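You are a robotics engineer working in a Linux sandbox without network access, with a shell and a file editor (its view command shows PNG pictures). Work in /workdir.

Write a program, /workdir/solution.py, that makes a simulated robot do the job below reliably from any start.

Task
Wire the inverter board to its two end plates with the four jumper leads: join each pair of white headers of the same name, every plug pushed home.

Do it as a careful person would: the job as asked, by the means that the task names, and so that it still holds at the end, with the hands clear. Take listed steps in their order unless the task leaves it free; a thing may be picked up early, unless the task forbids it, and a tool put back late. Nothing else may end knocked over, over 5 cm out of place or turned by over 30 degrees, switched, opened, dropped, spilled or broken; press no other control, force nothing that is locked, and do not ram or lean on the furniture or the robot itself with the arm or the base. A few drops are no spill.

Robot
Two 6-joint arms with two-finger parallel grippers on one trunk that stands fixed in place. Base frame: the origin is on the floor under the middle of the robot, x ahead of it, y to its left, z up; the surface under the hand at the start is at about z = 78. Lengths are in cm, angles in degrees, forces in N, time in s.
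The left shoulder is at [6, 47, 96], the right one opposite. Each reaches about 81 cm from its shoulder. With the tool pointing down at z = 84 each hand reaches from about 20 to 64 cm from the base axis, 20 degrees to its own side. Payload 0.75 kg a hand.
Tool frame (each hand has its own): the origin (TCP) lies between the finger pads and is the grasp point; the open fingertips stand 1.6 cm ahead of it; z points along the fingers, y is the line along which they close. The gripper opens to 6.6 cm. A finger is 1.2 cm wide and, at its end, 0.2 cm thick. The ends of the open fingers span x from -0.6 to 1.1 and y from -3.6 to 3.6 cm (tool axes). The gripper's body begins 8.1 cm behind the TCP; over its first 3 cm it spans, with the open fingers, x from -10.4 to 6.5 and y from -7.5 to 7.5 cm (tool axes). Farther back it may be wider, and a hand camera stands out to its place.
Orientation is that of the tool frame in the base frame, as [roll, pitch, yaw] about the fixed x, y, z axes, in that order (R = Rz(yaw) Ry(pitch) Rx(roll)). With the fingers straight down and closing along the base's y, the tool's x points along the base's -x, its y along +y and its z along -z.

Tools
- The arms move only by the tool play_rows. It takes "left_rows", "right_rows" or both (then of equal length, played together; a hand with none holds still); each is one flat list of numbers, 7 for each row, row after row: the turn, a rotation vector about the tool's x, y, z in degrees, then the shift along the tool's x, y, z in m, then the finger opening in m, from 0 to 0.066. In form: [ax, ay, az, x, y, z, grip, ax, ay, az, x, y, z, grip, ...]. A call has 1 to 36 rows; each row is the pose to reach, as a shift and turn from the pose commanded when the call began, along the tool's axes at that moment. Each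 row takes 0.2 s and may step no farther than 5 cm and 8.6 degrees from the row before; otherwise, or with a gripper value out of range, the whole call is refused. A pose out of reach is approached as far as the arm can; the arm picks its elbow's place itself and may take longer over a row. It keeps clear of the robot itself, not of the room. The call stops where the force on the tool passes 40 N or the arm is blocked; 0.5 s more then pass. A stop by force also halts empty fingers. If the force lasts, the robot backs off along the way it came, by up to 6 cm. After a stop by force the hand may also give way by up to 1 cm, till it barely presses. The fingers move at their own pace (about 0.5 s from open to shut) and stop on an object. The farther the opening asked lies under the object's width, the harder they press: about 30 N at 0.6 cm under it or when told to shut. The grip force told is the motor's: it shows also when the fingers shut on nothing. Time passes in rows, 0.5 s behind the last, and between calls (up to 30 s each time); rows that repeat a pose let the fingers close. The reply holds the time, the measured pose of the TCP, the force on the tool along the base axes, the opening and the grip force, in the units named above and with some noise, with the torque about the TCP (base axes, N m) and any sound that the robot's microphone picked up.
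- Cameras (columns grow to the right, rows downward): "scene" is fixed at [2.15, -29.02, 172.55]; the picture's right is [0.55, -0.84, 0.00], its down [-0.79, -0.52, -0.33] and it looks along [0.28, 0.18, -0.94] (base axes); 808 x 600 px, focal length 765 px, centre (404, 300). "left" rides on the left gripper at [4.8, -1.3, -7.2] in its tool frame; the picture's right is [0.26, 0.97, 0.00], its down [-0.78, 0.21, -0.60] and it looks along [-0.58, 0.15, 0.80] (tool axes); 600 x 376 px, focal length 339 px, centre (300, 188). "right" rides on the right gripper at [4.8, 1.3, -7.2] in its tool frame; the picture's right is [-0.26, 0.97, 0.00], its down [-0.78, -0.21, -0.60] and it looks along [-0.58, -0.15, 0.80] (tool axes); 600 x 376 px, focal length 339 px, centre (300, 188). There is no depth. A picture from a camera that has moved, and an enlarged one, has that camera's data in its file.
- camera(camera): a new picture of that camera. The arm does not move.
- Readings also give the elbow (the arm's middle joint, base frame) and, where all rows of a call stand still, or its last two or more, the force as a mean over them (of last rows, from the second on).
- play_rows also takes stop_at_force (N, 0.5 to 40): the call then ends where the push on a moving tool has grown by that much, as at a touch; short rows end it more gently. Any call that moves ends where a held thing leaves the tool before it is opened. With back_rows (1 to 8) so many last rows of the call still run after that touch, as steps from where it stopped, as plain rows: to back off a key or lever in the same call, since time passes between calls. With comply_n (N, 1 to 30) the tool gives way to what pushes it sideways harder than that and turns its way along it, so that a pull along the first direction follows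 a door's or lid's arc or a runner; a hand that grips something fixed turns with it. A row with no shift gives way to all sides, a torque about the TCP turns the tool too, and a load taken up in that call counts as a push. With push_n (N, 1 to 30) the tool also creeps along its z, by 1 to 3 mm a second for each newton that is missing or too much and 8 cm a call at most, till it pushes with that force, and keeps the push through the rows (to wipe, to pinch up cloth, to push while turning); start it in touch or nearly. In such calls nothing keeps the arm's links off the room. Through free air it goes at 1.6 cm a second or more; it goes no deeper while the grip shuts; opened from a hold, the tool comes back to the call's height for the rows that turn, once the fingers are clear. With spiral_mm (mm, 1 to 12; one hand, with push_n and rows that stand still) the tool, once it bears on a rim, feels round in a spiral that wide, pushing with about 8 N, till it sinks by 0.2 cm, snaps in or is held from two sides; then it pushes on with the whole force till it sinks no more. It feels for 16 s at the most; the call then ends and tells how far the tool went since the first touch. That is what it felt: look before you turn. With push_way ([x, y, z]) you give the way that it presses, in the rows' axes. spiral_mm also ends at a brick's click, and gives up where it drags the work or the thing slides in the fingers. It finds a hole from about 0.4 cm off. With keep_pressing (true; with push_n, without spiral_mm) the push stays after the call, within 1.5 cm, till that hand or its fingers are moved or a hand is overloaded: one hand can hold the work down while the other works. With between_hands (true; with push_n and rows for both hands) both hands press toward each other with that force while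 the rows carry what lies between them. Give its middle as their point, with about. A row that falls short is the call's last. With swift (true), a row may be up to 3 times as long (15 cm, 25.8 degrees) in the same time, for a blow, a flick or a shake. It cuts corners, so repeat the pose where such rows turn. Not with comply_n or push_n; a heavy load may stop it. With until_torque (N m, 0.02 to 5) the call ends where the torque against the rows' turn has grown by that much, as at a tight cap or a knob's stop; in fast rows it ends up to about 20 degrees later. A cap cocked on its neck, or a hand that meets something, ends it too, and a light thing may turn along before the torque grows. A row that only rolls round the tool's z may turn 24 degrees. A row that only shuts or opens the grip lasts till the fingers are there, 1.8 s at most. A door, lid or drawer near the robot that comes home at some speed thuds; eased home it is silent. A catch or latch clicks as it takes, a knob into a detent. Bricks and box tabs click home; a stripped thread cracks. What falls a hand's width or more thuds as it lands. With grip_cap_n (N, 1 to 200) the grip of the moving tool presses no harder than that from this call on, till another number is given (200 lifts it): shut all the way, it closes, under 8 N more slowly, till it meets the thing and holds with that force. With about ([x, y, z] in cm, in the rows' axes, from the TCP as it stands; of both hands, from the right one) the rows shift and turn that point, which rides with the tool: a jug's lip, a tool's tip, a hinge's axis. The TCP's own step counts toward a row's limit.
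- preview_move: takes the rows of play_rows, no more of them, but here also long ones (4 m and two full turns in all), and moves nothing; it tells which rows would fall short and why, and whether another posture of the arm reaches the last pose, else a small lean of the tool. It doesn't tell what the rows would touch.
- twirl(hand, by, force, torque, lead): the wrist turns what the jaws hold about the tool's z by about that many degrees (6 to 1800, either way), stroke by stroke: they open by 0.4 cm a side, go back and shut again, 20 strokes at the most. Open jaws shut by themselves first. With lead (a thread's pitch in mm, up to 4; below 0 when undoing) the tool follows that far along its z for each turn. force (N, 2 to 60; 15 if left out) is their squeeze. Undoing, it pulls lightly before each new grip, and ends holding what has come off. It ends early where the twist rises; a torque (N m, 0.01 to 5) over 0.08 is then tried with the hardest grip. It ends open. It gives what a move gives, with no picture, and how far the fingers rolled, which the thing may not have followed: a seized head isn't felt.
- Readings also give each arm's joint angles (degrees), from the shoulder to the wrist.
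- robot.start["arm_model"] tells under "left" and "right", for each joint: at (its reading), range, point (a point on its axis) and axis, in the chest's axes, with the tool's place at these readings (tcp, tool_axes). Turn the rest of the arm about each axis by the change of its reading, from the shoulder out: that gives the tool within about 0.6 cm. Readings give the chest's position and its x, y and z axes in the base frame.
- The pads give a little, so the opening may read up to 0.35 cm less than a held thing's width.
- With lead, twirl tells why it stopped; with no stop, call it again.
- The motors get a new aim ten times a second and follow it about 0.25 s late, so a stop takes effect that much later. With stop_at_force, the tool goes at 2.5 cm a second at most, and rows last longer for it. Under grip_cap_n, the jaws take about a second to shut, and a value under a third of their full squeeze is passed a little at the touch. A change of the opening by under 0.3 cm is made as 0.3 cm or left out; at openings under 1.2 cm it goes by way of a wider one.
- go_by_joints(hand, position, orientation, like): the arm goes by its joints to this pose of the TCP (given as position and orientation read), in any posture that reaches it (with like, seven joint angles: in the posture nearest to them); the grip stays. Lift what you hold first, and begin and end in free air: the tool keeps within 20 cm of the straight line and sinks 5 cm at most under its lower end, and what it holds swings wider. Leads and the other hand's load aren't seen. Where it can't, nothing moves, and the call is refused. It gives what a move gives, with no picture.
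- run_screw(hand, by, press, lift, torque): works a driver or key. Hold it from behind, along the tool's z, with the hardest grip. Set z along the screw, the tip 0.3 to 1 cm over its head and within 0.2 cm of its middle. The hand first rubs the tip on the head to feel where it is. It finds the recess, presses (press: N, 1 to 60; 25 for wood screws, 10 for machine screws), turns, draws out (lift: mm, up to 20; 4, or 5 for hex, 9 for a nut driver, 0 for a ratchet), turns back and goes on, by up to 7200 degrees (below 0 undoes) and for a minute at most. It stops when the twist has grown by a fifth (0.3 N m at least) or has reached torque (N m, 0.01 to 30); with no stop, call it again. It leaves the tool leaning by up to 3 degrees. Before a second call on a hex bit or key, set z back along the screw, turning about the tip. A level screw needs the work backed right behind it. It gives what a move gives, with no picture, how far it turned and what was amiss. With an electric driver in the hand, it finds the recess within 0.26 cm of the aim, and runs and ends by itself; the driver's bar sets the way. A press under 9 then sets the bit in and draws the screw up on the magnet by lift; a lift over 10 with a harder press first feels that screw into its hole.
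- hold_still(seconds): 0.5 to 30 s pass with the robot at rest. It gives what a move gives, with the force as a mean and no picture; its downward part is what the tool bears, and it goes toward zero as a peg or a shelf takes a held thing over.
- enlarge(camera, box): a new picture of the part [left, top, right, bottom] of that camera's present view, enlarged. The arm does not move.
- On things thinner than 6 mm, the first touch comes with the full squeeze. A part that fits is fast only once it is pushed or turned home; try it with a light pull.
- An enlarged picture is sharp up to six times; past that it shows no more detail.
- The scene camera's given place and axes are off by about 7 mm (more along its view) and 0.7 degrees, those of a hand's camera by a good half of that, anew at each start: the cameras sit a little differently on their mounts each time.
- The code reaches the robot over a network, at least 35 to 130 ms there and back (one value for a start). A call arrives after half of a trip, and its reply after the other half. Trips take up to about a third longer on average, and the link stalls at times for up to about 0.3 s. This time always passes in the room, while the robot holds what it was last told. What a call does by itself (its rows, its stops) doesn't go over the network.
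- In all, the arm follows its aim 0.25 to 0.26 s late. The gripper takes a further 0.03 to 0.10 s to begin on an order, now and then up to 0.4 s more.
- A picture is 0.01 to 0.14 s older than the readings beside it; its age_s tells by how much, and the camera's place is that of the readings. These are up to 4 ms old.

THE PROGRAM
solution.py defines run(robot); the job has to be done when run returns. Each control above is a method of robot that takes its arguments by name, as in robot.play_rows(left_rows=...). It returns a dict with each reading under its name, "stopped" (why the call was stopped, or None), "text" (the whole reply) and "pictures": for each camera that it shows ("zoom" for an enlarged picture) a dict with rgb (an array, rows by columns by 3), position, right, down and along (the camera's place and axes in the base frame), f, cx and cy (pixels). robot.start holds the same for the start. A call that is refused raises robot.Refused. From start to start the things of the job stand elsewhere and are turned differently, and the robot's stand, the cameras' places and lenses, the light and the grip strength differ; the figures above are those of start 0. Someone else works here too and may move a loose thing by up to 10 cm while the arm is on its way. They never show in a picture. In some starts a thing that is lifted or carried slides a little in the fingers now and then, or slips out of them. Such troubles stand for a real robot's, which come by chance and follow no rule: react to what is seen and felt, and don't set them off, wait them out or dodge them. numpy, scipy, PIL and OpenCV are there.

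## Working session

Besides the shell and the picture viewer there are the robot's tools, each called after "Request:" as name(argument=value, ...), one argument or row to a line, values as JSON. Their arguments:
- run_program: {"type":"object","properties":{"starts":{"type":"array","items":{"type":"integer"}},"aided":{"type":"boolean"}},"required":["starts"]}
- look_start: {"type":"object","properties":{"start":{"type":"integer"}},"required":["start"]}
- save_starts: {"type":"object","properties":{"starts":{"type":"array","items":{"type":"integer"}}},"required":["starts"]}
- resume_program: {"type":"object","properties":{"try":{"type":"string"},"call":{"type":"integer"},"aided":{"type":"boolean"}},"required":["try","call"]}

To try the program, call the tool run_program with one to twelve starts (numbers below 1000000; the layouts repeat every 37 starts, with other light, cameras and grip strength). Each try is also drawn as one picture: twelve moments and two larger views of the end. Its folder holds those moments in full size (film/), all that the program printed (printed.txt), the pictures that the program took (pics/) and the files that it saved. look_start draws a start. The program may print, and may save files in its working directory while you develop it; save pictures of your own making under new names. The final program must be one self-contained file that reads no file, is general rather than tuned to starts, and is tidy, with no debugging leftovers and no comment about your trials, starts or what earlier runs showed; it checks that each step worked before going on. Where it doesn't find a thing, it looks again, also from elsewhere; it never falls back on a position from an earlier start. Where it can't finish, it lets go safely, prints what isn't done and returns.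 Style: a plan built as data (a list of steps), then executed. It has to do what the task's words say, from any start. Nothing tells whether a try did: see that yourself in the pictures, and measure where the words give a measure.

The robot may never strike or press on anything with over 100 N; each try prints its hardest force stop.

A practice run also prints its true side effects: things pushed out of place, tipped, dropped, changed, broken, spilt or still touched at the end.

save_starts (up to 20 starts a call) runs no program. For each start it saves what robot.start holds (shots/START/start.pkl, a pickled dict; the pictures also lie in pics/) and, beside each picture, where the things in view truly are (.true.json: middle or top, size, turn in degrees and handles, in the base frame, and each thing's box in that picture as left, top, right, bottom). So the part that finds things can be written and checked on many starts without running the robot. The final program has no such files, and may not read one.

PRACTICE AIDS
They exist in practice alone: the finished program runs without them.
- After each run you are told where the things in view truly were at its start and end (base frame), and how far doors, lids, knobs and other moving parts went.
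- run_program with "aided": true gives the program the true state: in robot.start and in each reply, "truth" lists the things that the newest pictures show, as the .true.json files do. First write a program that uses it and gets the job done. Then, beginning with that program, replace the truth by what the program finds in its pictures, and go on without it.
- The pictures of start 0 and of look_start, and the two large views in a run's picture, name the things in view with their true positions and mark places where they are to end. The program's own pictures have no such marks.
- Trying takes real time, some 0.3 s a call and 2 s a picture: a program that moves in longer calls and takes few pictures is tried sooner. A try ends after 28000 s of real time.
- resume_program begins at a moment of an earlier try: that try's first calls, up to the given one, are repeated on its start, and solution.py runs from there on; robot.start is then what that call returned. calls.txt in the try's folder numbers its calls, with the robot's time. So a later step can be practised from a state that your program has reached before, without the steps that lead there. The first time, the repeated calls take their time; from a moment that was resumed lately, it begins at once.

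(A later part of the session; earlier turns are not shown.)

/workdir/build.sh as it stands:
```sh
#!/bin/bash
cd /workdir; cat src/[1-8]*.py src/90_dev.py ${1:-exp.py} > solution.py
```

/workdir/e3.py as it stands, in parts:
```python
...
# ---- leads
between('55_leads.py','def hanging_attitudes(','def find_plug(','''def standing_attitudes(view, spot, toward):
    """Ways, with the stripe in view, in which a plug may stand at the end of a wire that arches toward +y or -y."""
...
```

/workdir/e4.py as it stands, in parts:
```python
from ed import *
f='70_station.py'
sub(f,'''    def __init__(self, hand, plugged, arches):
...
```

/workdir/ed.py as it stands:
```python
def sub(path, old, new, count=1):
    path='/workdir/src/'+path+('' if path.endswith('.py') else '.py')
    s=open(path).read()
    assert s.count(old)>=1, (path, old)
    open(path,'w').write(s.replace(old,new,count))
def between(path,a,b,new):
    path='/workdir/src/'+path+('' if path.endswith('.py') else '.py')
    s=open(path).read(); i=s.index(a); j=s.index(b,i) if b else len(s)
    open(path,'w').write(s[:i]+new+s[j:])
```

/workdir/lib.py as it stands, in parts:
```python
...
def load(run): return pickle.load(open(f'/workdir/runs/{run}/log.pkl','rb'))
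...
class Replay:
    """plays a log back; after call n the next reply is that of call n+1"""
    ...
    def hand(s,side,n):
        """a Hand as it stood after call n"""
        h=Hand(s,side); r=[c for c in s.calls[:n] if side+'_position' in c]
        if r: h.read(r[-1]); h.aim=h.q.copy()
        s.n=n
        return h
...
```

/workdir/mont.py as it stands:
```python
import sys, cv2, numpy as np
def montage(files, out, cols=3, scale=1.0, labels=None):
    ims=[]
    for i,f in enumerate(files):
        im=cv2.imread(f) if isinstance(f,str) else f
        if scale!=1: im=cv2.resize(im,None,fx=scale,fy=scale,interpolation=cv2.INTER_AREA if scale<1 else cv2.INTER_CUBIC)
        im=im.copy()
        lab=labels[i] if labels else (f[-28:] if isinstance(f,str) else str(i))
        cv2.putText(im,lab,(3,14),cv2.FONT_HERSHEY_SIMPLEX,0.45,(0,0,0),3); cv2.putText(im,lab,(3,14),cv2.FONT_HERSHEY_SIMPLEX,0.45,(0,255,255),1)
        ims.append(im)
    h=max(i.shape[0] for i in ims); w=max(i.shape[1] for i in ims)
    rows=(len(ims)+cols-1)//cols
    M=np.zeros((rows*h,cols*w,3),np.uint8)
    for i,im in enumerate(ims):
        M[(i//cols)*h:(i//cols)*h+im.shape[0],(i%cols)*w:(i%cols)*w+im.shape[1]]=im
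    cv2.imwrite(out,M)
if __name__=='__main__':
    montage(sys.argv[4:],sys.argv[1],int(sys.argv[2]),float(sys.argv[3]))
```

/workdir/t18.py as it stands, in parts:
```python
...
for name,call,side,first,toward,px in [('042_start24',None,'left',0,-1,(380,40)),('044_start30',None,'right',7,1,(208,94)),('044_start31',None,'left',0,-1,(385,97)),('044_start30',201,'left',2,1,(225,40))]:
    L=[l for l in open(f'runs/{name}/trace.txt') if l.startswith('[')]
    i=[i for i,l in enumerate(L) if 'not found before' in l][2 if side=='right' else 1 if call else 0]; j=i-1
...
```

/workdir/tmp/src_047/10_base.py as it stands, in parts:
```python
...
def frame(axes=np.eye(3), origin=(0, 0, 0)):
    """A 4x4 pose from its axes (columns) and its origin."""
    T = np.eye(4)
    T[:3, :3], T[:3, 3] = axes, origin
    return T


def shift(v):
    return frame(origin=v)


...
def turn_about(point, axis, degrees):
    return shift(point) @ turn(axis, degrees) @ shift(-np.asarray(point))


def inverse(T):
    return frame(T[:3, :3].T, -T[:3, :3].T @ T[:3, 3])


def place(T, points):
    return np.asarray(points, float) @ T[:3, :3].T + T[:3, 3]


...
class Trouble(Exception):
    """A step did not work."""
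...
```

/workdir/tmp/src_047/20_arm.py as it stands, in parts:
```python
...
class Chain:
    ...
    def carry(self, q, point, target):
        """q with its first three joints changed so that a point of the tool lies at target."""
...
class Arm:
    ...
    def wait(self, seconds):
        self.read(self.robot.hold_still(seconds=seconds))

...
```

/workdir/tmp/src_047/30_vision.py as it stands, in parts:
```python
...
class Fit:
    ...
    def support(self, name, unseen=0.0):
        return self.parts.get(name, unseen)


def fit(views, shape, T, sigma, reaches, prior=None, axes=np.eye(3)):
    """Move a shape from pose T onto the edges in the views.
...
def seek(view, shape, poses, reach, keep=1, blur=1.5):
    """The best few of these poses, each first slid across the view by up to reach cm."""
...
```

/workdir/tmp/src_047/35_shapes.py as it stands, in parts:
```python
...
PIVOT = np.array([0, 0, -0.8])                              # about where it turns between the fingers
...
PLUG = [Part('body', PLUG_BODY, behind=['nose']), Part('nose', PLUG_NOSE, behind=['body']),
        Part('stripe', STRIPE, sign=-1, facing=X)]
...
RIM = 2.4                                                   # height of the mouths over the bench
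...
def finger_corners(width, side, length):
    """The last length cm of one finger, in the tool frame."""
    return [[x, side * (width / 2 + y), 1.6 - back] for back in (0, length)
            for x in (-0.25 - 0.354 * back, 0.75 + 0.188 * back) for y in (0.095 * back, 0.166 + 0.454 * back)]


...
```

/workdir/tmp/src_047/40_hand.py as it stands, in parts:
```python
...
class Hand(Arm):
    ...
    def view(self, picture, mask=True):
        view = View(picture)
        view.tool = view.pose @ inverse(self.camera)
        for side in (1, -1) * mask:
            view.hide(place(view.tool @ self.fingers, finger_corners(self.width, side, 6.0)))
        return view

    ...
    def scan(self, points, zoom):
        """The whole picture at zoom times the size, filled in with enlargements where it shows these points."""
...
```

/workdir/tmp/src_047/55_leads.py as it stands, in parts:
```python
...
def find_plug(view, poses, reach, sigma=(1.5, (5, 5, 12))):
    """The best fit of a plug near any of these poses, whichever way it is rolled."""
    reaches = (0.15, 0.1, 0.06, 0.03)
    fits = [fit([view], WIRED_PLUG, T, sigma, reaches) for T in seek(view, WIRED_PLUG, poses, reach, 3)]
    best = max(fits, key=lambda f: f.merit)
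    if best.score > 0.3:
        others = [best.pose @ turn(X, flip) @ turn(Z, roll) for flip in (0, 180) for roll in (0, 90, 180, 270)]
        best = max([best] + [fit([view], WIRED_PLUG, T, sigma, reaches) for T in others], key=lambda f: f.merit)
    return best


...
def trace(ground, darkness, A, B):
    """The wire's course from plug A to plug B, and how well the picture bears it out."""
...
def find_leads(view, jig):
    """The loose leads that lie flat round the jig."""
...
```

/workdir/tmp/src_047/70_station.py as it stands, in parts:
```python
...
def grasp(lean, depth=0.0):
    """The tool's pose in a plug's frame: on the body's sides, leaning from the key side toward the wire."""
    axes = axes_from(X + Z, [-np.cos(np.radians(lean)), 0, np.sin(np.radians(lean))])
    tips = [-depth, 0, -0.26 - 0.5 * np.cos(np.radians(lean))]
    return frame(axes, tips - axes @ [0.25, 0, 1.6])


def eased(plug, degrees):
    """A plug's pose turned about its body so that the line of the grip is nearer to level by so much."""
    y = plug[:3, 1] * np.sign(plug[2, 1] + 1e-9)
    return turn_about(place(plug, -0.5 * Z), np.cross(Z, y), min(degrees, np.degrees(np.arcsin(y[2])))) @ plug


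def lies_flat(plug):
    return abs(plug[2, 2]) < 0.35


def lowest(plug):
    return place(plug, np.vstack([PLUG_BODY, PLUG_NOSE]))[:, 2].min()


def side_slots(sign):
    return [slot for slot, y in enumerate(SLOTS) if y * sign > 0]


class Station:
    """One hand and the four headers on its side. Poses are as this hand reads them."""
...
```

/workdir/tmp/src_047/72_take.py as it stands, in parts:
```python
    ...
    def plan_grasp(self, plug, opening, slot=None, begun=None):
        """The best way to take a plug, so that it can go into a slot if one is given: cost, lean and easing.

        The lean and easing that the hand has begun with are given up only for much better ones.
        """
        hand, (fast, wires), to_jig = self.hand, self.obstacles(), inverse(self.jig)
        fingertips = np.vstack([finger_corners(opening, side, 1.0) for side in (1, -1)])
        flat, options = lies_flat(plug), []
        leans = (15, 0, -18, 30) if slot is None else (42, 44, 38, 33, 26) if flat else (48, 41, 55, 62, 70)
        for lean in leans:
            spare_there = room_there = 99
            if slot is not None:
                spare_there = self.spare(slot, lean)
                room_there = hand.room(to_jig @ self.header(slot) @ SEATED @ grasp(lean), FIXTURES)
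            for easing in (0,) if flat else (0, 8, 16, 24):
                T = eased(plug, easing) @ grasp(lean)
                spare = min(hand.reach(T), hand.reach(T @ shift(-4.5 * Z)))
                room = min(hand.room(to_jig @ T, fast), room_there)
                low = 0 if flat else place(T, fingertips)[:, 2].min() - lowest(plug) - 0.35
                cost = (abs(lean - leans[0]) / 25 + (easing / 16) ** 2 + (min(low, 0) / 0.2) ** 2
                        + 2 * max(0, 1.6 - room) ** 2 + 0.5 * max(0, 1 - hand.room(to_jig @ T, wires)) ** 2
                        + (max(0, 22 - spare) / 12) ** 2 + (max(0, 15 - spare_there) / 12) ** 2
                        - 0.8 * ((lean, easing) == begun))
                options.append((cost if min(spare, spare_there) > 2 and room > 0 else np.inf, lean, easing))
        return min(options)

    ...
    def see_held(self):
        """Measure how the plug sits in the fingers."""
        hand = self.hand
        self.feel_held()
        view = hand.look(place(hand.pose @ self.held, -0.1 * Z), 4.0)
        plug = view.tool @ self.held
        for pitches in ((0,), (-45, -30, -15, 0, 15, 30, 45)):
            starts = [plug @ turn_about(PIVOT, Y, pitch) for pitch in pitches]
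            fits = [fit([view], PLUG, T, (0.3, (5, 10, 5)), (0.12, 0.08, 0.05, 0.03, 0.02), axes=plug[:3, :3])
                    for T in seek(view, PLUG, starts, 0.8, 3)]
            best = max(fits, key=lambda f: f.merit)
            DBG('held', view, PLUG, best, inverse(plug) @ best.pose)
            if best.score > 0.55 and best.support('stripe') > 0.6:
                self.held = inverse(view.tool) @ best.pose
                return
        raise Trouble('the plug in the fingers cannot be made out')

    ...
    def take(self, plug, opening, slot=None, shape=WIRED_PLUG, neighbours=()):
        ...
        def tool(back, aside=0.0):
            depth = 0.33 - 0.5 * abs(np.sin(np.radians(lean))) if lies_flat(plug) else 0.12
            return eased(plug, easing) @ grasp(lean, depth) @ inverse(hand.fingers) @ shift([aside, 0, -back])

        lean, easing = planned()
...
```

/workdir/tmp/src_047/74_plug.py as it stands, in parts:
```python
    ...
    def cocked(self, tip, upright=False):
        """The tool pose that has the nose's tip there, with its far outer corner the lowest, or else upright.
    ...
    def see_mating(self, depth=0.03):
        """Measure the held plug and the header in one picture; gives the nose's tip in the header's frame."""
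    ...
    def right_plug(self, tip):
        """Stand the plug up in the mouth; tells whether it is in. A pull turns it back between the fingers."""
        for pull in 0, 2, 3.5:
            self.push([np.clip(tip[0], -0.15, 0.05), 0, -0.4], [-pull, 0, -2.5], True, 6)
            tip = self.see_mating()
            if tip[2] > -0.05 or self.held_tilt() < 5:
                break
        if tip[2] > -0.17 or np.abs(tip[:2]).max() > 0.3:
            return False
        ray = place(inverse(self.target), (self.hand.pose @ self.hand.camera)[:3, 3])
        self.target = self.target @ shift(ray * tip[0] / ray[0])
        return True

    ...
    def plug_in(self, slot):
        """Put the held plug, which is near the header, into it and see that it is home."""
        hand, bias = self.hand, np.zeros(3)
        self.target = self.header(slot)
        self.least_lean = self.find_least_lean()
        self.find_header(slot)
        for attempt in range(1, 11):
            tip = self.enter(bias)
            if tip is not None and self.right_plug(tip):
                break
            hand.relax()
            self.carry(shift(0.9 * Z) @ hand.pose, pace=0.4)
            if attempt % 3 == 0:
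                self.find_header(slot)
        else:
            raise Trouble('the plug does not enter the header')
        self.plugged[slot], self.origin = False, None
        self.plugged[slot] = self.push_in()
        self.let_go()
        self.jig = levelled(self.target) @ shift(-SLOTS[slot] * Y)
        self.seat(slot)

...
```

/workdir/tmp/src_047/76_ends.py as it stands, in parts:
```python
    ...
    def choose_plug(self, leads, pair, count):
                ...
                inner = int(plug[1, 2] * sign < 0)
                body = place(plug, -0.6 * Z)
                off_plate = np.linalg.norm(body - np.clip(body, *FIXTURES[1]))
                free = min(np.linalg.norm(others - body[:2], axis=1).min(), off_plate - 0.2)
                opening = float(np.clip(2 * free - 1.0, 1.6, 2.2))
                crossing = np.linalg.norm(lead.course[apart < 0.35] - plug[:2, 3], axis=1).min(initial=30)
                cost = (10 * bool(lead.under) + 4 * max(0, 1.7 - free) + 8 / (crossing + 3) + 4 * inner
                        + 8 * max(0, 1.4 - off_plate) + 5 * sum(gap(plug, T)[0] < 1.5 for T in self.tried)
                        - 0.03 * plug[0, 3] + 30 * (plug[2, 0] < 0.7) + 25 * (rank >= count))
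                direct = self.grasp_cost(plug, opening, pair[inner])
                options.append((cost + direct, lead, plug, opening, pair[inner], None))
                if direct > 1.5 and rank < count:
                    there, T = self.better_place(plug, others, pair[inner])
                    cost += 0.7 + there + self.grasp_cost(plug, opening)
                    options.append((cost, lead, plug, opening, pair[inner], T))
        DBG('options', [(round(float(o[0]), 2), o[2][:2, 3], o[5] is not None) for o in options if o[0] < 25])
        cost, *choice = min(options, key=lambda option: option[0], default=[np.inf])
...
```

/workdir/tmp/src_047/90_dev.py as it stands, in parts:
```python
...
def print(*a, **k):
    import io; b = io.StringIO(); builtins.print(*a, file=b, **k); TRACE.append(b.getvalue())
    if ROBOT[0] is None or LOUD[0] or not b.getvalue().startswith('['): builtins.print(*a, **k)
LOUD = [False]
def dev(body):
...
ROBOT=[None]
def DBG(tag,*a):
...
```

```bash
cd /workdir && cat lib.py | head -50; cat runs/047_start68/pics/217_zoom.json; echo; sed -n '145,210p' runs/047_start68/calls.txt | awk '{printf "%s:%s ", $1, substr($4,1,1)}'
```

```text
import glob,pickle,sys
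exec(''.join(open(f).read() for f in sorted(glob.glob('/workdir/src/[1-8]*.py'))+['/workdir/src/90_dev.py']))
from mont import montage
def load(run): return pickle.load(open(f'/workdir/runs/{run}/log.pkl','rb'))
def tagged(log,tag): return [r for t,r in log if t==tag]
def rectify(view,x0,x1,y0,y1,z=78.15,k=30):
    ys=np.arange(y1,y0,-1/k); xs=np.arange(x1,x0,-1/k)
    P=np.stack(np.broadcast_arrays(xs[:,None],ys[None,:],z),-1)
    return lookup(view.rgb,view.pixels(P))[:,:,::-1].clip(0,255).astype(np.uint8)
def decoded(r):
    r=dict(r)
    if 'pictures' in r:
        r['pictures']={c:{**p,'rgb':(cv2.imdecode(p['rgb'],1)[:,:,::-1].copy() if np.ndim(p['rgb'])<3 else p['rgb'])} for c,p in r['pictures'].items()}
    return r
class End(Exception): pass
class Replay:
    """plays a log back; after call n the next reply is that of call n+1"""
    class Refused(Exception): pass
    def __init__(s,run,n=0):
        s.log=load(run); s.start=s.log[0][1]; s.calls=[r for t,r in s.log[1:] if isinstance(r,dict) and 'call' in r]; s.n=n; s.tag=''
    def __getattr__(s,name):
        def call(**kw):
            if s.n>=len(s.calls): raise End()
            r=s.calls[s.n]; s.n+=1
            if r['name']!=name: raise End(f'call {s.n}: {r["name"]} != {name}')
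            return decoded(r)
        return call
    def hand(s,side,n):
        """a Hand as it stood after call n"""
        h=Hand(s,side); r=[c for c in s.calls[:n] if side+'_position' in c]
        if r: h.read(r[-1]); h.aim=h.q.copy()
        s.n=n
        return h
def scatter(panels,name,cols=3,size=(420,300)):
    """panels: list of (title, [(x,y,colour,line)])"""
    ims=[]
    for title,series in panels:
        W,H=size; im=np.full((H,W,3),255,np.uint8)
        xs=np.concatenate([np.ravel(s[0]) for s in series]); ys=np.concatenate([np.ravel(s[1]) for s in series])
        x0,x1,y0,y1=np.nanmin(xs),np.nanmax(xs)+1e-9,np.nanmin(ys),np.nanmax(ys)+1e-9
        P=lambda x,y:(int(45+(x-x0)/(x1-x0)*(W-55)),int(H-22-(y-y0)/(y1-y0)*(H-45)))
        if x0<0<x1: cv2.line(im,P(0,y0),P(0,y1),(200,200,200))
        if y0<0<y1: cv2.line(im,P(x0,0),P(x1,0),(200,200,200))
        for k,s in enumerate(series):
            col=[(200,0,0),(0,0,220),(0,150,0),(0,0,0),(200,0,200),(0,160,220)][k%6]
            pts=[P(x,y) for x,y in zip(s[0],s[1]) if np.isfinite(x+y)]
            for p in pts: cv2.circle(im,p,2,col,-1)
            if len(s)>2: cv2.polylines(im,[np.array(pts)],False,col)
        for t,p in ((title,(50,14)),(f'{x0:.2f}',(40,H-5)),(f'{x1:.2f}',(W-50,H-5)),(f'{y0:.2f}',(0,H-24)),(f'{y1:.2f}',(0,28))): cv2.putText(im,t,p,0,0.42,(0,0,0),1)
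        ims.append(im)
{"position": [34.79, 4.71, 81.44], "right": [-0.0894, 0.9737, -0.2094], "down": [-0.2427, 0.1826, 0.9528], "along": [0.966, 0.136, 0.22], "f": 949.7, "cx": 250.2, "cy": 459.2, "age_s": 0.105}
145:e 146:p 147:e 148:p 149:e 150:p 151:e 152:p 153:p 154:p 155:p 156:e 157:p 158:e 159:p 160:p 161:e 162:p 163:e 164:p 165:e 166:p 167:e 168:p 169:p 170:p 171:p 172:e 173:p 174:e 175:p 176:p 177:e 178:p 179:p 180:e 181:p 182:p 183:e 184:p 185:p 186:e 187:p 188:e 189:p 190:e 191:p 192:e 193:p 194:p 195:p 196:p 197:e 198:p 199:p 200:p 201:p 202:p 203:p 204:p 205:p 206:p 207:p 208:p 209:p 210:p 
```

```bash
cd /workdir && cat > t19.py <<'EOF'
from lib import *
import lib,json,os
os.makedirs('tmp/w',exist_ok=True)
R=Replay('048_start68'); log=R.log
state=next(r[1] for t,r in log if t=='state' and r[0]==155)
h=R.hand('left',155); a,b=state[0]
s=Station(h,{},{}); s.__dict__.update(a); h.__dict__.update(b)
def pic(n):
    p=json.load(open(f'/workdir/runs/047_start68/pics/{n}_zoom.json')); p['rgb']=cv2.imread(f'/workdir/runs/047_start68/pics/{n}_zoom.png')[:,:,::-1]; return p
class N: n=0; start={}
ROBOT[0]=N; LOUD[0]=True; os.chdir('tmp/w')
for n in 157,164,170,173,175,180,182,186,188,190,192,198,200,203,206,209,213,215,217,219,225:
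    v=h.view(pic(n)); h.pose=v.tool; h.look=lambda *a,**k:h.view(pic(n)); N.n=n
    try: s.see_held() if n in(157,164,225) else s.see_mating()
    except Trouble as t: print(n,t)
EOF
python3 t19.py | cut -c1-120
```

```text
[157] held 0.97 [ 0.    0.01  0.19 -0.57  0.76  0.42]
[164] held 0.74 [ 0.02 -0.   -0.    0.09  0.32 -0.22]
[170] mating 0.78 [-0.02  0.   -0.01  0.12 -0.66 -0.08]
[170] tip [-0.03 -0.02  0.46] [-5.71  8.35  0.25] 0.94 25 [-5.6  9.4  4.5]
[173] tip [ 0.06 -0.02  0.04] [-5.    9.79  0.52] 0.94 23 [-5.6  9.4  4.5]
[175] mating 0.86 [ 0.03  0.02 -0.05 -1.63  2.82 -0.61]
[175] tip [ 0.15 -0.03  0.04] [-3.96 11.39  0.61] 0.9 21 [-5.6  9.4  4.5]
[180] mating 0.71 [ 0.15 -0.02  0.03  1.38  2.46 -0.93]
[180] tip [-0.21 -0.16  0.76] [-7.23 11.29  1.25] 0.95 18 [-5.6  9.4  4.5]
[182] mating 0.70 [-0.04  0.   -0.01 -0.24  1.16  0.82]
[182] tip [-0.06  0.    0.01] [-5.44  9.59 -0.66] 0.88 17 [-5.6  9.4  4.5]
[186] mating 0.76 [-0.01  0.02 -0.03 -0.84  2.3   0.02]
[186] tip [-0.03  0.   -0.24] [-4.62 10.23  0.55] 0.89 15 [-5.6  9.4  4.5]
[188] tip [-0.03  0.   -0.11] [-0.48 10.06  0.04] 0.7 14 [-5.6  9.4  4.5]
[190] tip [-0.02  0.01 -0.13] [0.1  9.79 0.26] 0.67 14 [-5.6  9.4  4.5]
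[192] tip [-0.03  0.   -0.14] [0.1  9.84 0.25] 0.68 14 [-5.6  9.4  4.5]
[198] mating 0.74 [ 0.02  0.    0.   -1.04 -0.84  0.35]
[198] tip [-0.07  0.   -0.09] [-3.77  9.62 -0.11] 0.68 15 [-5.6  9.4  4.5]
[200] mating 0.74 [ 0.   -0.   -0.    0.05 -0.11  0.  ]
[200] tip [-0.06 -0.01 -0.08] [-5.49  9.2   0.15] 0.66 15 [-5.6  9.4  4.5]
[203] tip [-0.02  0.   -0.09] [-5.29  9.54  0.04] 0.65 14 [-5.6  9.4  4.5]
[206] mating 0.79 [ 0.02  0.   -0.   -0.25 -0.13  0.23]
[206] tip [-0.04 -0.   -0.09] [-5.11  9.45  0.3 ] 0.64 14 [-5.6  9.4  4.5]
[209] tip [-0.04 -0.   -0.09] [-4.74  9.46  0.43] 0.7 14 [-5.6  9.4  4.5]
[213] mating 0.79 [-0.01  0.   -0.01 -0.21 -0.02 -0.07]
[213] tip [-0.03 -0.   -0.09] [-4.49  9.34  0.46] 0.71 14 [-5.6  9.4  4.5]
[215] mating 0.82 [-0.   -0.02 -0.04  2.84 -0.12  0.48]
[215] tip [-0.02  0.01 -0.12] [-3.01  9.23  0.43] 0.68 14 [-5.6  9.4  4.5]
[217] tip [-0.02  0.01 -0.17] [0.24 8.9  0.13] 0.72 14 [-5.6  9.4  4.5]
[219] tip [-0.02  0.   -0.17] [0.28 9.09 0.13] 0.7 14 [-5.6  9.4  4.5]
[225] held 0.21 [ 0.36 -0.14 -0.22 -1.62 -0.02  8.62]
[225] held 0.49 [ -0.49  -0.04  -0.24   1.72 -44.98   1.27]
225 the plug in the fingers cannot be made out
```

```bash
cd /workdir && cat > tmp/e.py <<'EOF'
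from ed import *
sub('74_plug','for pull in 0, 2, 3.5:','for pull in 0, 2, 3.5, 5.5, 8:')
sub('74_plug','[-pull, 0, -2.5], True, 6)','[-pull, 0, -max(2.5, 0.6 * pull)], True, 6)')
sub('74_plug','self.carry(shift(0.9 * Z) @ hand.pose, pace=0.4)','self.carry(shift((0.9 if attempt % 3 else 2.2) * Z) @ hand.pose, pace=0.4)')
sub('72_take','''for pitches in ((0,), (-45, -30, -15, 0, 15, 30, 45)):''','''for pitches, least in ((0,), 0.55), (range(-60, 61, 15), 0.42):''')
sub('72_take','''if best.score > 0.55 and best.support('stripe') > 0.6:
                self.held''','''if best.score > least and best.support('stripe') > 0.6:
                self.held''')
sub('72_take','''        fingertips = np.vstack([finger_corners(opening, side, 1.0) for side in (1, -1)])
        flat, options = lies_flat(plug), []
''','''        flat, options = lies_flat(plug), []
        level = flat and abs(plug[2, 1]) < 0.25
''')
sub('72_take','for easing in (0,) if flat else (0, 8, 16, 24):','for easing in (0,) if level else (16, 24, 32) if flat else (0, 8, 16, 24):')
sub('72_take','low = 0 if flat else place(T, fingertips)[:, 2].min() - lowest(plug) - 0.35','low = 0 if level else over_ground(T, opening, plug) - (0 if flat else 0.35)')
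sub('72_take','''            return eased(plug, easing) @ grasp(lean, depth) @ inverse(hand.fingers) @ shift([aside, 0, -back])
''','''            T = eased(plug, easing) @ grasp(lean, depth)
            T = shift(max(0, -over_ground(T, opening, plug) - 0.05) * Z) @ T
            return T @ inverse(hand.fingers) @ shift([aside, 0, -back])
''')
sub('70_station','''def side_slots''','''def over_ground(tool, opening, plug):
    """How far the lower fingertip is over what a plug rests on."""
    return min(place(tool, finger_corners(opening, side, 1.0))[:, 2].min() for side in (1, -1)) - lowest(plug)


def side_slots''')
sub('55_leads','for roll in (0, 90, 180, 270)]','for roll in range(0, 360, 45)]')
sub('76_ends','30 * (plug[2, 0] < 0.7)','30 * (plug[2, 0] < 0.55)')
EOF
PYTHONPATH=. python3 tmp/e.py; python3 t19.py | tail -3 | cut -c1-120; cat > t20.py <<'EOF'
# rolls of the loose plugs in the logged overviews
from lib import *
import lib,re,time
for name in sys.argv[1:]:
    L=[l for l in open(f'runs/{name}/trace.txt') if l.startswith('[')]
    R=Replay(name)
    for i,l in enumerate(L):
        if '] leads' not in l: continue
        c=int(l[1:l.index(']')]); x=L[i-1]
        v6=np.array(x.split('[')[2].split(']')[0].split(),float); J=frame(Rotation.from_rotvec(np.radians(v6[3:])).as_matrix(),v6[:3])
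        k=c
        while R.calls[k-1]['name']!='camera': k-=1
        side=R.calls[k-1]['args']['camera']; h=R.hand(side,k-1)
        st=next(r[1] for t,r in R.log if t=='state' and r[0]==k-1); a,b=st[side=='right']; h.__dict__.update(b)
        area=place(a['jig'],list(itertools.product(range(-16,3,2),range(-38,39,2),[-RIM])))
        t=time.time(); leads=find_leads(h.scan(area,3),J)
        print(name,c,[[int(np.degrees(np.arctan2(T[2,1],T[2,0]))) for T in d.plugs] for d in leads],'was',l.count('array'),round(time.time()-t))
EOF
python3 t20.py 048_start68 046_start37 046_start41 046_start43 046_start49 044_start34 043_start20
```

```text
[225] held 0.21 [ 0.36 -0.14 -0.22 -1.62 -0.02  8.62]
[225] held 0.27 [ -0.78  -0.06  -0.06  -2.05 -63.06   2.29]
225 the plug in the fingers cannot be made out
048_start68 31 [[0, 1], [-1, 0], [0, -2]] was 2 2
048_start68 135 [[0, -1], [0, -1]] was 2 2
048_start68 240 [[0, 0], [0, 0]] was 2 1
048_start68 328 [[0, 0]] was 1 1
048_start68 352 [[0, 0]] was 1 1
046_start37 34 [[0, 0], [0, 0]] was 2 2
046_start37 122 [[0, 0]] was 1 1
046_start37 144 [[0, 0]] was 1 1
046_start37 255 [[0, 0], [-179, 0]] was 2 1
046_start37 344 [[-178, 0]] was 1 1
046_start37 368 [[-178, -1]] was 1 1
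046_start41 31 [[-1, 0], [-1, 0]] was 2 2
046_start41 55 [[0, 0], [-1, 0]] was 2 2
046_start41 165 [[-1, 0]] was 1 1
046_start41 188 [[1, -1]] was 1 1
046_start41 296 [[0, 0], [0, 0]] was 2 1
046_start41 382 [[0, 0]] was 1 1
046_start43 31 [[3, -2], [0, 0], [0, -1]] was 3 2
046_start43 136 [[0, 0], [0, 0]] was 2 1
046_start43 235 [[3, 0], [0, 0]] was 2 1
046_start43 314 [[0, 0]] was 1 1
046_start49 31 [[0, 0], [0, 0], [-1, 1], [-4, -178]] was 4 2
046_start49 126 [[0, 0], [-1, 1], [-5, -178]] was 3 2
046_start49 221 [[-4, 0], [0, 0]] was 2 2
046_start49 312 [[0, 0]] was 1 1
044_start34 49 [[-1, 1], [-1, 0]] was 2 2
044_start34 160 [[0, 0], [0, 0]] was 3 2
044_start34 263 [[0, 0]] was 1 1
044_start34 367 [[-1, -177]] was 1 2
043_start20 31 [[2, 0], [1, 0]] was 2 2
043_start20 130 [[2, -2]] was 1 1
043_start20 234 [[0, 0], [0, 0]] was 2 2
043_start20 325 [[0, 0], [-94]] was 1 1
```

```bash
cd /workdir && cat > tmp/e.py <<'EOF'
from ed import *
between('72_take','        for pitches, least in','        raise Trouble(\'the plug in the fingers cannot','''        turned = range(-50, 51, 10)
        for shape, pitches, least in (PLUG, (0,), 0.55), (PLUG, turned, 0.55), (PLUG[2:], turned, 0.8):
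            starts = [plug @ turn_about(PIVOT, Y, pitch) for pitch in pitches]
            fits = [fit([view], shape, T, (0.3, (5, 10, 5)), (0.12, 0.08, 0.05, 0.03, 0.02), axes=plug[:3, :3])
                    for T in seek(view, shape, starts, 0.8, 4)]
            best = max(fits, key=lambda f: f.merit)
            DBG('held', view, PLUG, best, inverse(plug) @ best.pose)
            if best.score > least and best.support('stripe') > 0.6:
                self.held = inverse(view.tool) @ best.pose
                return
''')
sub('72_take','"""Measure how the plug sits in the fingers."""','"""Measure how the plug sits in the fingers; in deep shadow, by its stripe alone."""')
EOF
PYTHONPATH=. python3 tmp/e.py; python3 t19.py | tail -4 | cut -c1-120
```

```text
[219] tip [-0.02  0.   -0.17] [0.28 9.09 0.13] 0.7 14 [-5.6  9.4  4.5]
[225] held 0.21 [ 0.36 -0.14 -0.22 -1.62 -0.02  8.62]
[225] held 0.45 [ -0.53  -0.06  -0.2   -0.03 -47.94   3.62]
[225] held 0.89 [ -0.61  -0.04  -0.19   1.3  -45.71   2.11]
```

View /workdir/tmp/w/dbg_225_held.jpg

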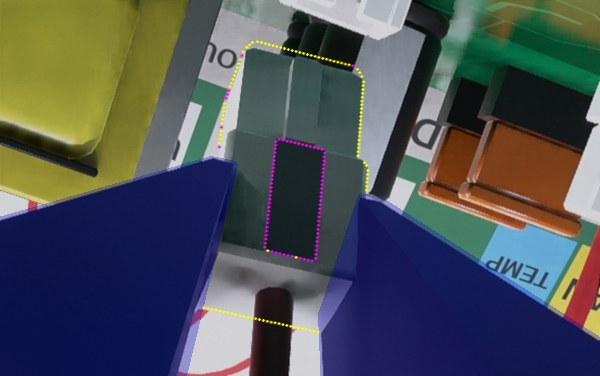

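```bash
cd /workdir && cat > tmp/x1.py <<'EOF'
_enter = Station.enter
SEEN = set()
def enter(self, bias):
    key = len(self.plugged)
    if key % 2 == 0 and key not in SEEN:
        SEEN.add(key)
        self.carry(self.cocked([-0.17, 0, 0.8]))
        self.hand.wait(20)
        raise Trouble('TEST put back')
    return _enter(self, bias)
Station.enter = enter
run = dev(run)
EOF
./build.sh tmp/x1.py && python3 -c "import solution"
```

```text
(no output)
```

Request:
run_program(
  starts=[68,39,41],
)

```text
start 68: the program ran to its end; ended at 569 s after 459 calls; force stops 1, the hardest at 40 N; side effects: none; picture: runs/049_start68/film.png
truly, at the start (base frame, cm): jumper lead middle [34.6, 19.6, 78.2]; white jumper plug middle [34.7, 30.1, 78.4], turned 178.0 degrees; white jumper plug middle [34.7, 9.1, 78.4], turned 1.0 degrees; jumper lead middle [32.4, -12.2, 78.2]; white jumper plug middle [31.0, -1.8, 78.4], turned -173.0 degrees; white jumper plug middle [33.7, -22.6, 78.4], turned 7.0 degrees; jumper lead middle [34.1, 13.3, 78.4]; white jumper plug middle [36.6, 23.5, 78.4], turned 166.0 degrees; white jumper plug middle [31.8, 3.1, 78.4], turned -12.0 degrees; jumper lead middle [37.5, -12.1, 78.2]; white jumper plug middle [35.2, -1.9, 78.4], turned -167.0 degrees; white jumper plug middle [39.8, -22.3, 78.4], turned 13.0 degrees; wiring chart middle [58.1, 11.5, 84.2], turned -90.0 degrees; route card middle [58.8, -8.0, 78.1], turned -87.0 degrees; ink pad middle [64.0, 28.8, 78.8], turned -90.0 degrees
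truly, at the end (base frame, cm): jumper lead middle [32.1, 20.1, 78.8]; white jumper plug middle [34.7, 28.1, 78.7], turned -78.0 degrees; white jumper plug middle [36.4, 11.7, 78.8], turned -135.0 degrees; jumper lead middle [31.0, -16.5, 78.7]; white jumper plug middle [34.0, -6.6, 78.7], turned -17.0 degrees; white jumper plug middle [31.2, -26.0, 78.7], turned -138.0 degrees; jumper lead middle [45.0, 15.0, 85.4]; white jumper plug middle [43.8, 20.0, 80.8], turned -90.0 degrees; white jumper plug middle [43.8, 10.0, 80.7], turned -90.0 degrees; jumper lead middle [44.6, -11.0, 85.5]; white jumper plug middle [43.8, -6.0, 80.7], turned -90.0 degrees; white jumper plug middle [43.8, -16.0, 80.7], turned -90.0 degrees; ink pad middle [64.0, 28.8, 78.8], turned -90.0 degrees; wiring chart middle [58.1, 11.5, 84.2], turned -90.0 degrees; outlet plate of the inverter in work middle [68.8, -26.5, 79.1], turned 90.0 degrees
truly, parts that move: red rocker switch of the inverter in work turns from -11 (shut) to 11 (open) degrees: -11 at the start, -11 to -11 on the way, -11 at the end; fan rotor of the leaning inverter of the left stac turns from 0 (shut) to 360 (open) degrees: 0 at the start, 0 to 0 on the way, 0 at the end
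first_end ('left', 0): TEST put back
first_end ('left', 0): the fingers do not get round the plug
first_end ('left', 1): no loose lead was found within reach
first_end ('left', 1): no loose lead was found within reach
first_end ('left', 1): no loose lead was found within reach
first_end ('right', 0): TEST put back
first_end ('right', 0): a lead of the other side lies on top
first_end ('left', 1): no loose lead was found within reach
first_end ('left', 1): no loose lead was found within reach
first_end ('left', 1): no loose lead was found within reach
first_end ('right', 1): no loose lead was found within reach
first_end ('right', 1): no loose lead was found within reach
first_end ('right', 1): no loose lead was found within reach
first_end ('left', 1): no loose lead was found within reach
first_end ('left', 1): no loose lead was found within reach
first_end ('left', 1): no loose lead was found within reach
first_end ('right', 1): no loose lead was found within reach
first_end ('right', 1): no loose lead was found within reach
first_end ('right', 1): no loose lead was found within reach
not done: header 2 from the left has no plug that is home
not done: header 4 from the left has no plug that is home
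not done: header 5 from the left has no plug that is home
not done: header 7 from the left has no plug that is home

start 39: the program ran to its end; ended at 786 s after 651 calls; force stops 1, the hardest at 40 N; side effects: none; picture: runs/049_start39/film.png
truly, at the start (base frame, cm): jumper lead middle [31.4, 13.4, 78.2]; white jumper plug middle [30.7, 23.8, 78.4], turned -176.0 degrees; white jumper plug middle [32.1, 2.9, 78.4], turned 4.0 degrees; jumper lead middle [35.5, -17.0, 78.2]; white jumper plug middle [32.4, -7.0, 78.4], turned -163.0 degrees; white jumper plug middle [38.7, -27.0, 78.4], turned 18.0 degrees; jumper lead middle [37.2, 17.1, 78.2]; white jumper plug middle [37.9, 27.5, 78.4], turned 176.0 degrees; white jumper plug middle [36.4, 6.6, 78.4], turned -4.0 degrees; jumper lead middle [36.4, -8.6, 78.2]; white jumper plug middle [35.8, 1.9, 78.4], turned -177.0 degrees; white jumper plug middle [37.0, -19.1, 78.4], turned 4.0 degrees; wiring chart middle [58.1, 11.5, 84.2], turned -90.0 degrees; terminal knob middle [62.7, 18.5, 79.1], turned -90.0 degrees; fan plate of the leaning inverter of the left stac middle [66.4, 16.1, 79.8], turned -90.0 degrees; terminal knob middle [63.5, 2.4, 79.1], turned -90.0 degrees
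truly, at the end (base frame, cm): jumper lead middle [32.6, 15.2, 78.5]; white jumper plug middle [28.8, 23.9, 78.6], turned -11.0 degrees; white jumper plug middle [39.4, 7.3, 78.6], turned -137.0 degrees; jumper lead middle [44.7, -11.0, 85.5]; white jumper plug middle [43.8, -6.0, 80.7], turned -90.0 degrees; white jumper plug middle [43.8, -16.0, 80.7], turned -90.0 degrees; jumper lead middle [44.8, 15.0, 85.5]; white jumper plug middle [43.8, 20.0, 80.7], turned -90.0 degrees; white jumper plug middle [43.8, 10.0, 80.7], turned -90.0 degrees; jumper lead middle [44.7, 10.9, 85.5]; white jumper plug middle [43.8, 16.0, 80.7], turned -90.0 degrees; white jumper plug middle [43.8, 6.0, 80.7], turned -90.0 degrees; ink pad middle [64.0, 28.8, 78.8], turned -90.0 degrees; wiring chart middle [58.1, 11.5, 84.2], turned -90.0 degrees; outlet plate of the inverter in work middle [68.8, -26.5, 79.1], turned 90.0 degrees
truly, parts that move: red rocker switch of the inverter in work turns from -11 (shut) to 11 (open) degrees: -11 at the start, -11 to -11 on the way, -11 at the end
first_end ('left', 0): TEST put back
first_end ('left', 1): no loose lead was found within reach
first_end ('left', 1): TEST put back
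first_end ('right', 0): TEST put back
first_end ('right', 1): no loose lead was found within reach
first_end ('right', 1): no loose lead was found within reach
first_end ('right', 1): no loose lead was found within reach
first_end ('right', 1): no loose lead was found within reach
first_end ('right', 1): no loose lead was found within reach
first_end ('right', 1): no loose lead was found within reach
first_end ('right', 1): no loose lead was found within reach
first_end ('right', 1): no loose lead was found within reach
first_end ('right', 1): no loose lead was found within reach
not done: header 5 from the left has no plug that is home
not done: header 7 from the left has no plug that is home

start 41: the program ran to its end; ended at 676 s after 484 calls; force stops 0; side effects: none; picture: runs/049_start41/film.png
truly, at the start (base frame, cm): jumper lead middle [42.8, -4.6, 78.2]; white jumper plug middle [44.8, 5.6, 78.4], turned 169.0 degrees; white jumper plug middle [40.7, -14.9, 78.4], turned -11.0 degrees; jumper lead middle [44.8, -27.2, 78.2]; white jumper plug middle [45.2, -16.7, 78.4], turned 178.0 degrees; white jumper plug middle [44.4, -37.6, 78.4], turned -2.0 degrees; jumper lead middle [48.2, 0.3, 78.2]; white jumper plug middle [47.9, 10.8, 78.4], turned -179.0 degrees; white jumper plug middle [48.5, -10.2, 78.4], turned 1.0 degrees; jumper lead middle [49.7, -31.1, 78.2]; white jumper plug middle [46.1, -21.2, 78.4], turned -160.0 degrees; white jumper plug middle [53.3, -40.9, 78.4], turned 20.0 degrees; wiring chart middle [68.1, -3.5, 84.2], turned -90.0 degrees; route card middle [68.8, -23.0, 78.1], turned -87.0 degrees; ink pad middle [74.0, 13.8, 78.8], turned -90.0 degrees
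truly, at the end (base frame, cm): jumper lead middle [53.9, 0.6, 80.3]; white jumper plug middle [55.1, 10.0, 78.9], turned -149.0 degrees; white jumper plug middle [50.3, -9.0, 78.7], turned -32.0 degrees; jumper lead middle [43.0, -29.4, 78.9]; white jumper plug middle [48.0, -21.0, 78.7], turned -33.0 degrees; white jumper plug middle [43.5, -38.7, 78.8], turned -99.0 degrees; jumper lead middle [54.8, 0.0, 85.5]; white jumper plug middle [53.8, 5.0, 80.7], turned -90.0 degrees; white jumper plug middle [53.8, -5.0, 80.7], turned -89.0 degrees; jumper lead middle [54.6, -26.0, 85.6]; white jumper plug middle [53.8, -21.0, 80.7], turned -89.0 degrees; white jumper plug middle [53.8, -31.0, 80.7], turned -90.0 degrees; ink pad middle [74.0, 13.8, 78.8], turned -90.0 degrees; red rocker switch of the inverter in work middle [76.8, -38.3, 79.8], turned to -11.0 degrees (shut -11.0, open 11.0); wiring chart middle [68.1, -3.5, 84.2], turned -90.0 degrees; outlet plate of the inverter in work middle [78.8, -41.5, 79.1], turned 90.0 degrees
truly, parts that move: red rocker switch of the inverter in work turns from -11 (shut) to 11 (open) degrees: -11 at the start, -11 to -11 on the way, -11 at the end; fan rotor of the leaning inverter of the left stac turns from 0 (shut) to 360 (open) degrees: 0 at the start, 0 to 0 on the way, 0 at the end; fan rotor of the flat inverter of the left stack turns from 0 (shut) to 360 (open) degrees: 0 at the start, 0 to 0 on the way, 0 at the end
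first_end ('left', 0): TEST put back
first_end ('left', 0): the left hand cannot reach [41.3  4.8 88.6]
first_end ('left', 1): no loose lead was found within reach
first_end ('left', 1): no loose lead was found within reach
first_end ('left', 1): no loose lead was found within reach
first_end ('right', 0): TEST put back
first_end ('right', 1): no loose lead was found within reach
first_end ('right', 1): no loose lead was found within reach
first_end ('right', 1): no loose lead was found within reach
first_end ('left', 1): no loose lead was found within reach
first_end ('left', 1): no loose lead was found within reach
first_end ('left', 1): the left hand cannot reach [ 46.6   6.8 104. ]
first_end ('right', 1): no loose lead was found within reach
first_end ('right', 1): no loose lead was found within reach
first_end ('right', 1): no loose lead was found within reach
first_end ('left', 1): no loose lead was found within reach
first_end ('left', 1): the left hand cannot reach [ 46.6   6.8 104. ]
first_end ('left', 1): no loose lead was found within reach
first_end ('right', 1): no loose lead was found within reach
first_end ('right', 1): no loose lead was found within reach
first_end ('right', 1): no loose lead was found within reach
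not done: header 2 from the left has no plug that is home
not done: header 4 from the left has no plug that is home
not done: header 5 from the left has no plug that is home
not done: header 7 from the left has no plug that is home
```

```bash
cd /workdir && python3 - <<'EOF'
import glob,cv2
from mont import montage
fs=[]
for r in ('049_start68','049_start39','049_start41'):
    L=[l for l in open(f'runs/{r}/trace.txt') if l.startswith('[')]
    k=0
    for i,l in enumerate(L):
        if 'TEST' in l and k<2:
            k+=1
            n=next(x for x in L[i:] if '] leads' in x); c=int(n[1:n.index(']')]); fs.append(f'runs/{r}/dbg_{c:03d}_leads.jpg'); print(r,n[:200].strip())
montage([cv2.imread(f) for f in fs],'tmp/m.jpg',2,0.72,fs)
EOF
```

```text
049_start68 [72] leads 9 [(array([-5., 12.]), 2, 0.78, 0), (array([-13.,  18.]), 2, 0.71, 0), (array([-11., -14.]), 2, 0.68, 0), (array([ -6., -14.]), 2, 0.67, 0)]
049_start68 [272] leads 8 [(array([ -6., -14.]), 2, 0.73, 1), (array([-12., -18.]), 2, 0.68, 0), (array([-13.,  19.]), 2, 0.59, 0)]
049_start39 [71] leads 8 [(array([-7., 15.]), 2, 0.85, 0), (array([-12.,  13.]), 2, 0.78, 0), (array([ -8., -10.]), 2, 0.75, 0)]
049_start39 [238] leads 5 [(array([-11.,  13.]), 2, 0.72, 0), (array([-7.,  0.]), 2, 0.41, 0), (array([ -8., -19.]), 1, 0.0, 0)]
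049_start41 [89] leads 5 [(array([-6., 13.]), 2, 0.66, 0), (array([-1., -3.]), 2, 0.4, 0)]
049_start41 [300] leads 4 [(array([ -4., -18.]), 2, 0.85, 0), (array([ -9., -15.]), 1, 0.0, 0)]
```

View /workdir/tmp/m.jpg

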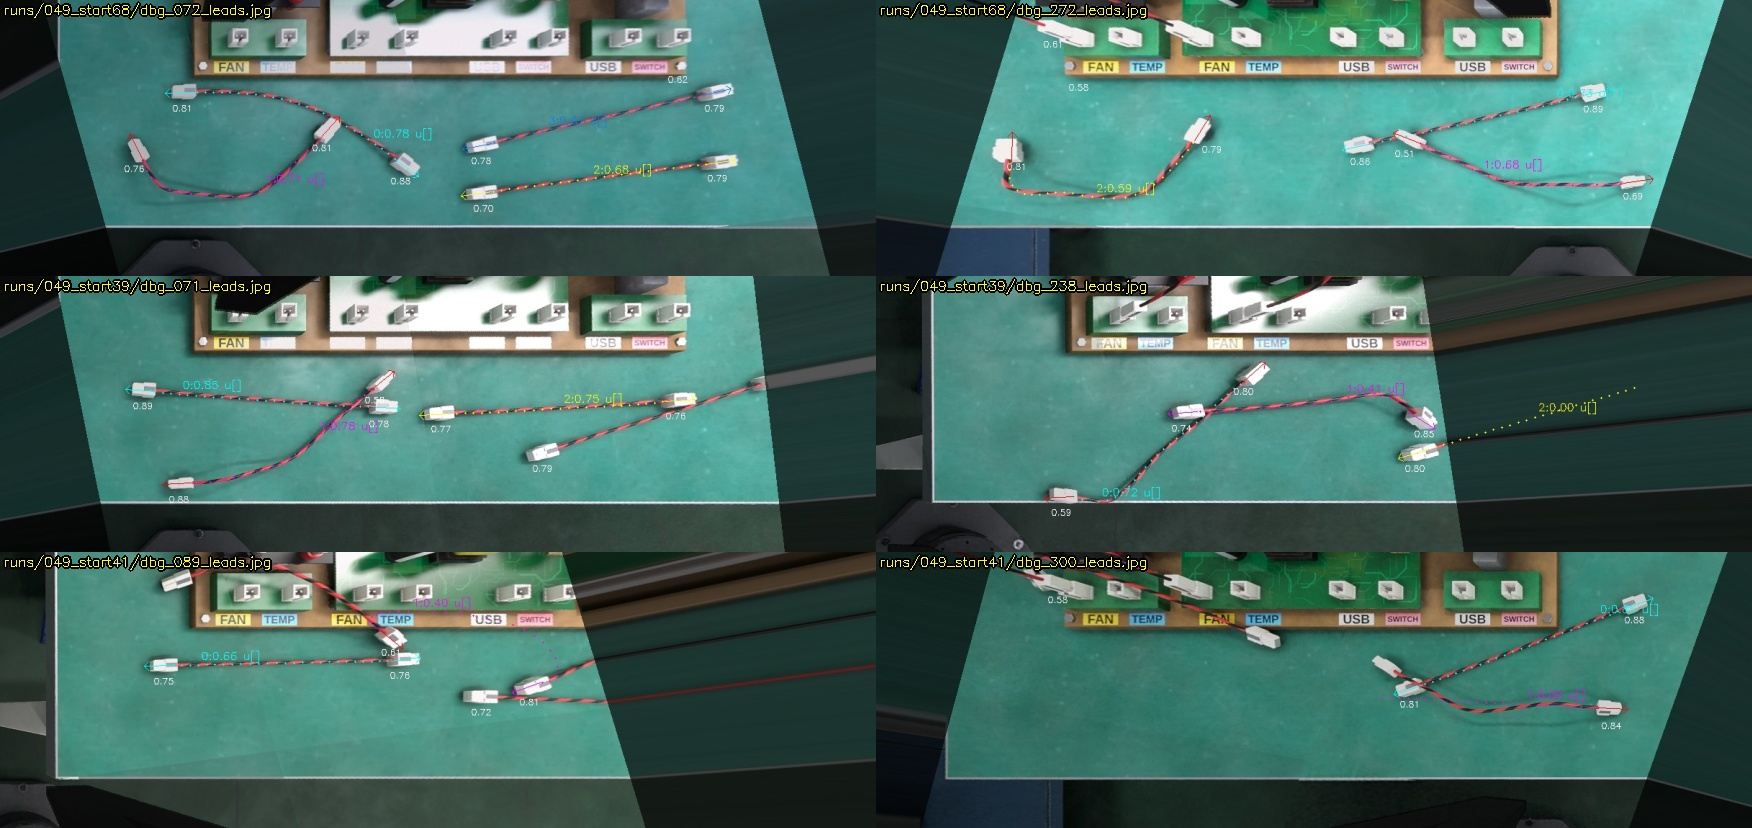

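```bash
cd /workdir && for f in runs/03[5-9]*/trace.txt runs/04[02-9]*/trace.txt; do grep -n "TROUBLE.*\(cannot reach\|stopped\|made out\|does not enter\|header is not\|holds the plug\|not stayed\)" $f | head -2 | while IFS=: read n rest; do echo "== $f $rest" | cut -c1-130; sed -n "$((n-4)),$((n-2))p" $f | cut -c1-130; done; done
```

```text
== runs/035_start0/trace.txt [268] TROUBLE the right arm was stopped: stopped in row 1 (right hand): the force on the tool passed 
[264] plug 0.82 [ 0.14 -0.09  0.2   0.06  0.63  0.49]
[267] plug 0.83 [ 0.02  0.06  0.02  0.12  0.11 -0.16]
[267] landed [ 0.06 -0.2   0.1 ]
== runs/035_start7/trace.txt [66] TROUBLE the left hand cannot reach [36.7 23.7 82.3]
[63] tip [-0.04  0.07  0.09] [-5.94  9.36  0.29] 0.95 32 [-3.5  1.7 13.4]
[66] mating 0.94 [ 0.12  0.02 -0.08 -1.73  8.89  0.03]
[66] tip [0.1  0.09 0.12] [-4.54 16.9   0.  ] 0.94 23 [-6.3  5.4 18.4]
== runs/035_start7/trace.txt [142] TROUBLE the left arm was stopped: stopped in row 1 (left hand): the force on the tool passed it
[139] landed [0.14 0.13 0.27]
[141] plug 0.88 [-0.    0.01  0.01 -0.06 -0.12  0.03]
[141] landed [0.03 0.27 0.17]
== runs/035_start8/trace.txt [61] TROUBLE the plug has not stayed in the header
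[55] mating 0.87 [ 0.08 -0.01 -0.07  0.3   1.24 -0.02]
[55] tip [-0.11 -0.11 -0.77] [-0.49  3.4   0.04] 0.69 21 [ 0.3 -2.7 20.1]
[60] seat 0.79 [-0.26 -0.18  0.19 -0.12  1.06  1.27] 0.0 [0.79 0.75 0.78 0.64 0.64 0.61 0.6  0.58 0.56 0.55]
== runs/035_start8/trace.txt [105] TROUBLE the plug in the fingers cannot be made out
[103] mating 0.76 [ 0.28  0.    0.01  1.42 24.73  1.88]
[103] tip [-0.78 -0.59  1.62] [-7.97 59.28 -1.86] 0.62 -36 [-9.2  9.2 10.5]
[105] mating 0.60 [ 0.48 -0.15 -0.15  0.45 23.54  2.27]
== runs/036_start4/trace.txt [235] TROUBLE the left arm was stopped
[232] pressed 6 False [0.19 0.01 1.22] [-6.6 11.8 10.8]
[233] pressed 13 False [ 0.08 -0.1   1.21] [  9.  -12.1  11.9]
[234] pressed 20 False [-0.03  0.04  1.18] [-0.7  0.6 22.3]
== runs/036_start4/trace.txt [653] TROUBLE the right arm was stopped
[648] pulled 24 [0.08 0.02 0.58] 0.94
[649] pulled 28 [1.24 0.36 3.7 ] 0.94
[651] held 0.92 [ 0.11 -0.08  0.16  0.19  7.23  0.15]
== runs/037_start8/trace.txt [324] TROUBLE the right hand cannot reach [ 43.7 -10.1  86.3]
[321] grasp inf 26 0
first_end ('right', 1): the plug is out of reach
[321] TROUBLE the plug is out of reach
== runs/037_start8/trace.txt [327] TROUBLE the right hand cannot reach [43.9 -9.8 86.6]
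[321] TROUBLE the plug is out of reach
first_end ('right', 1): the right hand cannot reach [ 43.7 -10.1  86.3]
[324] TROUBLE the right hand cannot reach [ 43.7 -10.1  86.3]
== runs/046_start31/trace.txt [82] TROUBLE the left hand cannot reach [40.4 11.8 82.2]
[80] plug 0.17 [ -0.3   -0.25  -0.12 -12.33  -0.63   4.01]
[81] plug 0.53 [ -0.78  -0.16   0.05 -18.08   3.92   5.65]
[82] plug 0.81 [ 0.32 -0.13 -0.15  0.04 17.7  22.35]
== runs/049_start41/trace.txt [78] TROUBLE the left hand cannot reach [41.3  4.8 88.6]
[74] header 0.98 [-0.    0.03 -0.02 -0.01  0.68  0.  ]
first_end ('left', 0): TEST put back
[76] TROUBLE TEST put back
== runs/049_start41/trace.txt [417] TROUBLE the left hand cannot reach [ 46.6   6.8 104. ]
[417] options []
first_end ('left', 1): no loose lead was found within reach
[417] TROUBLE no loose lead was found within reach
```

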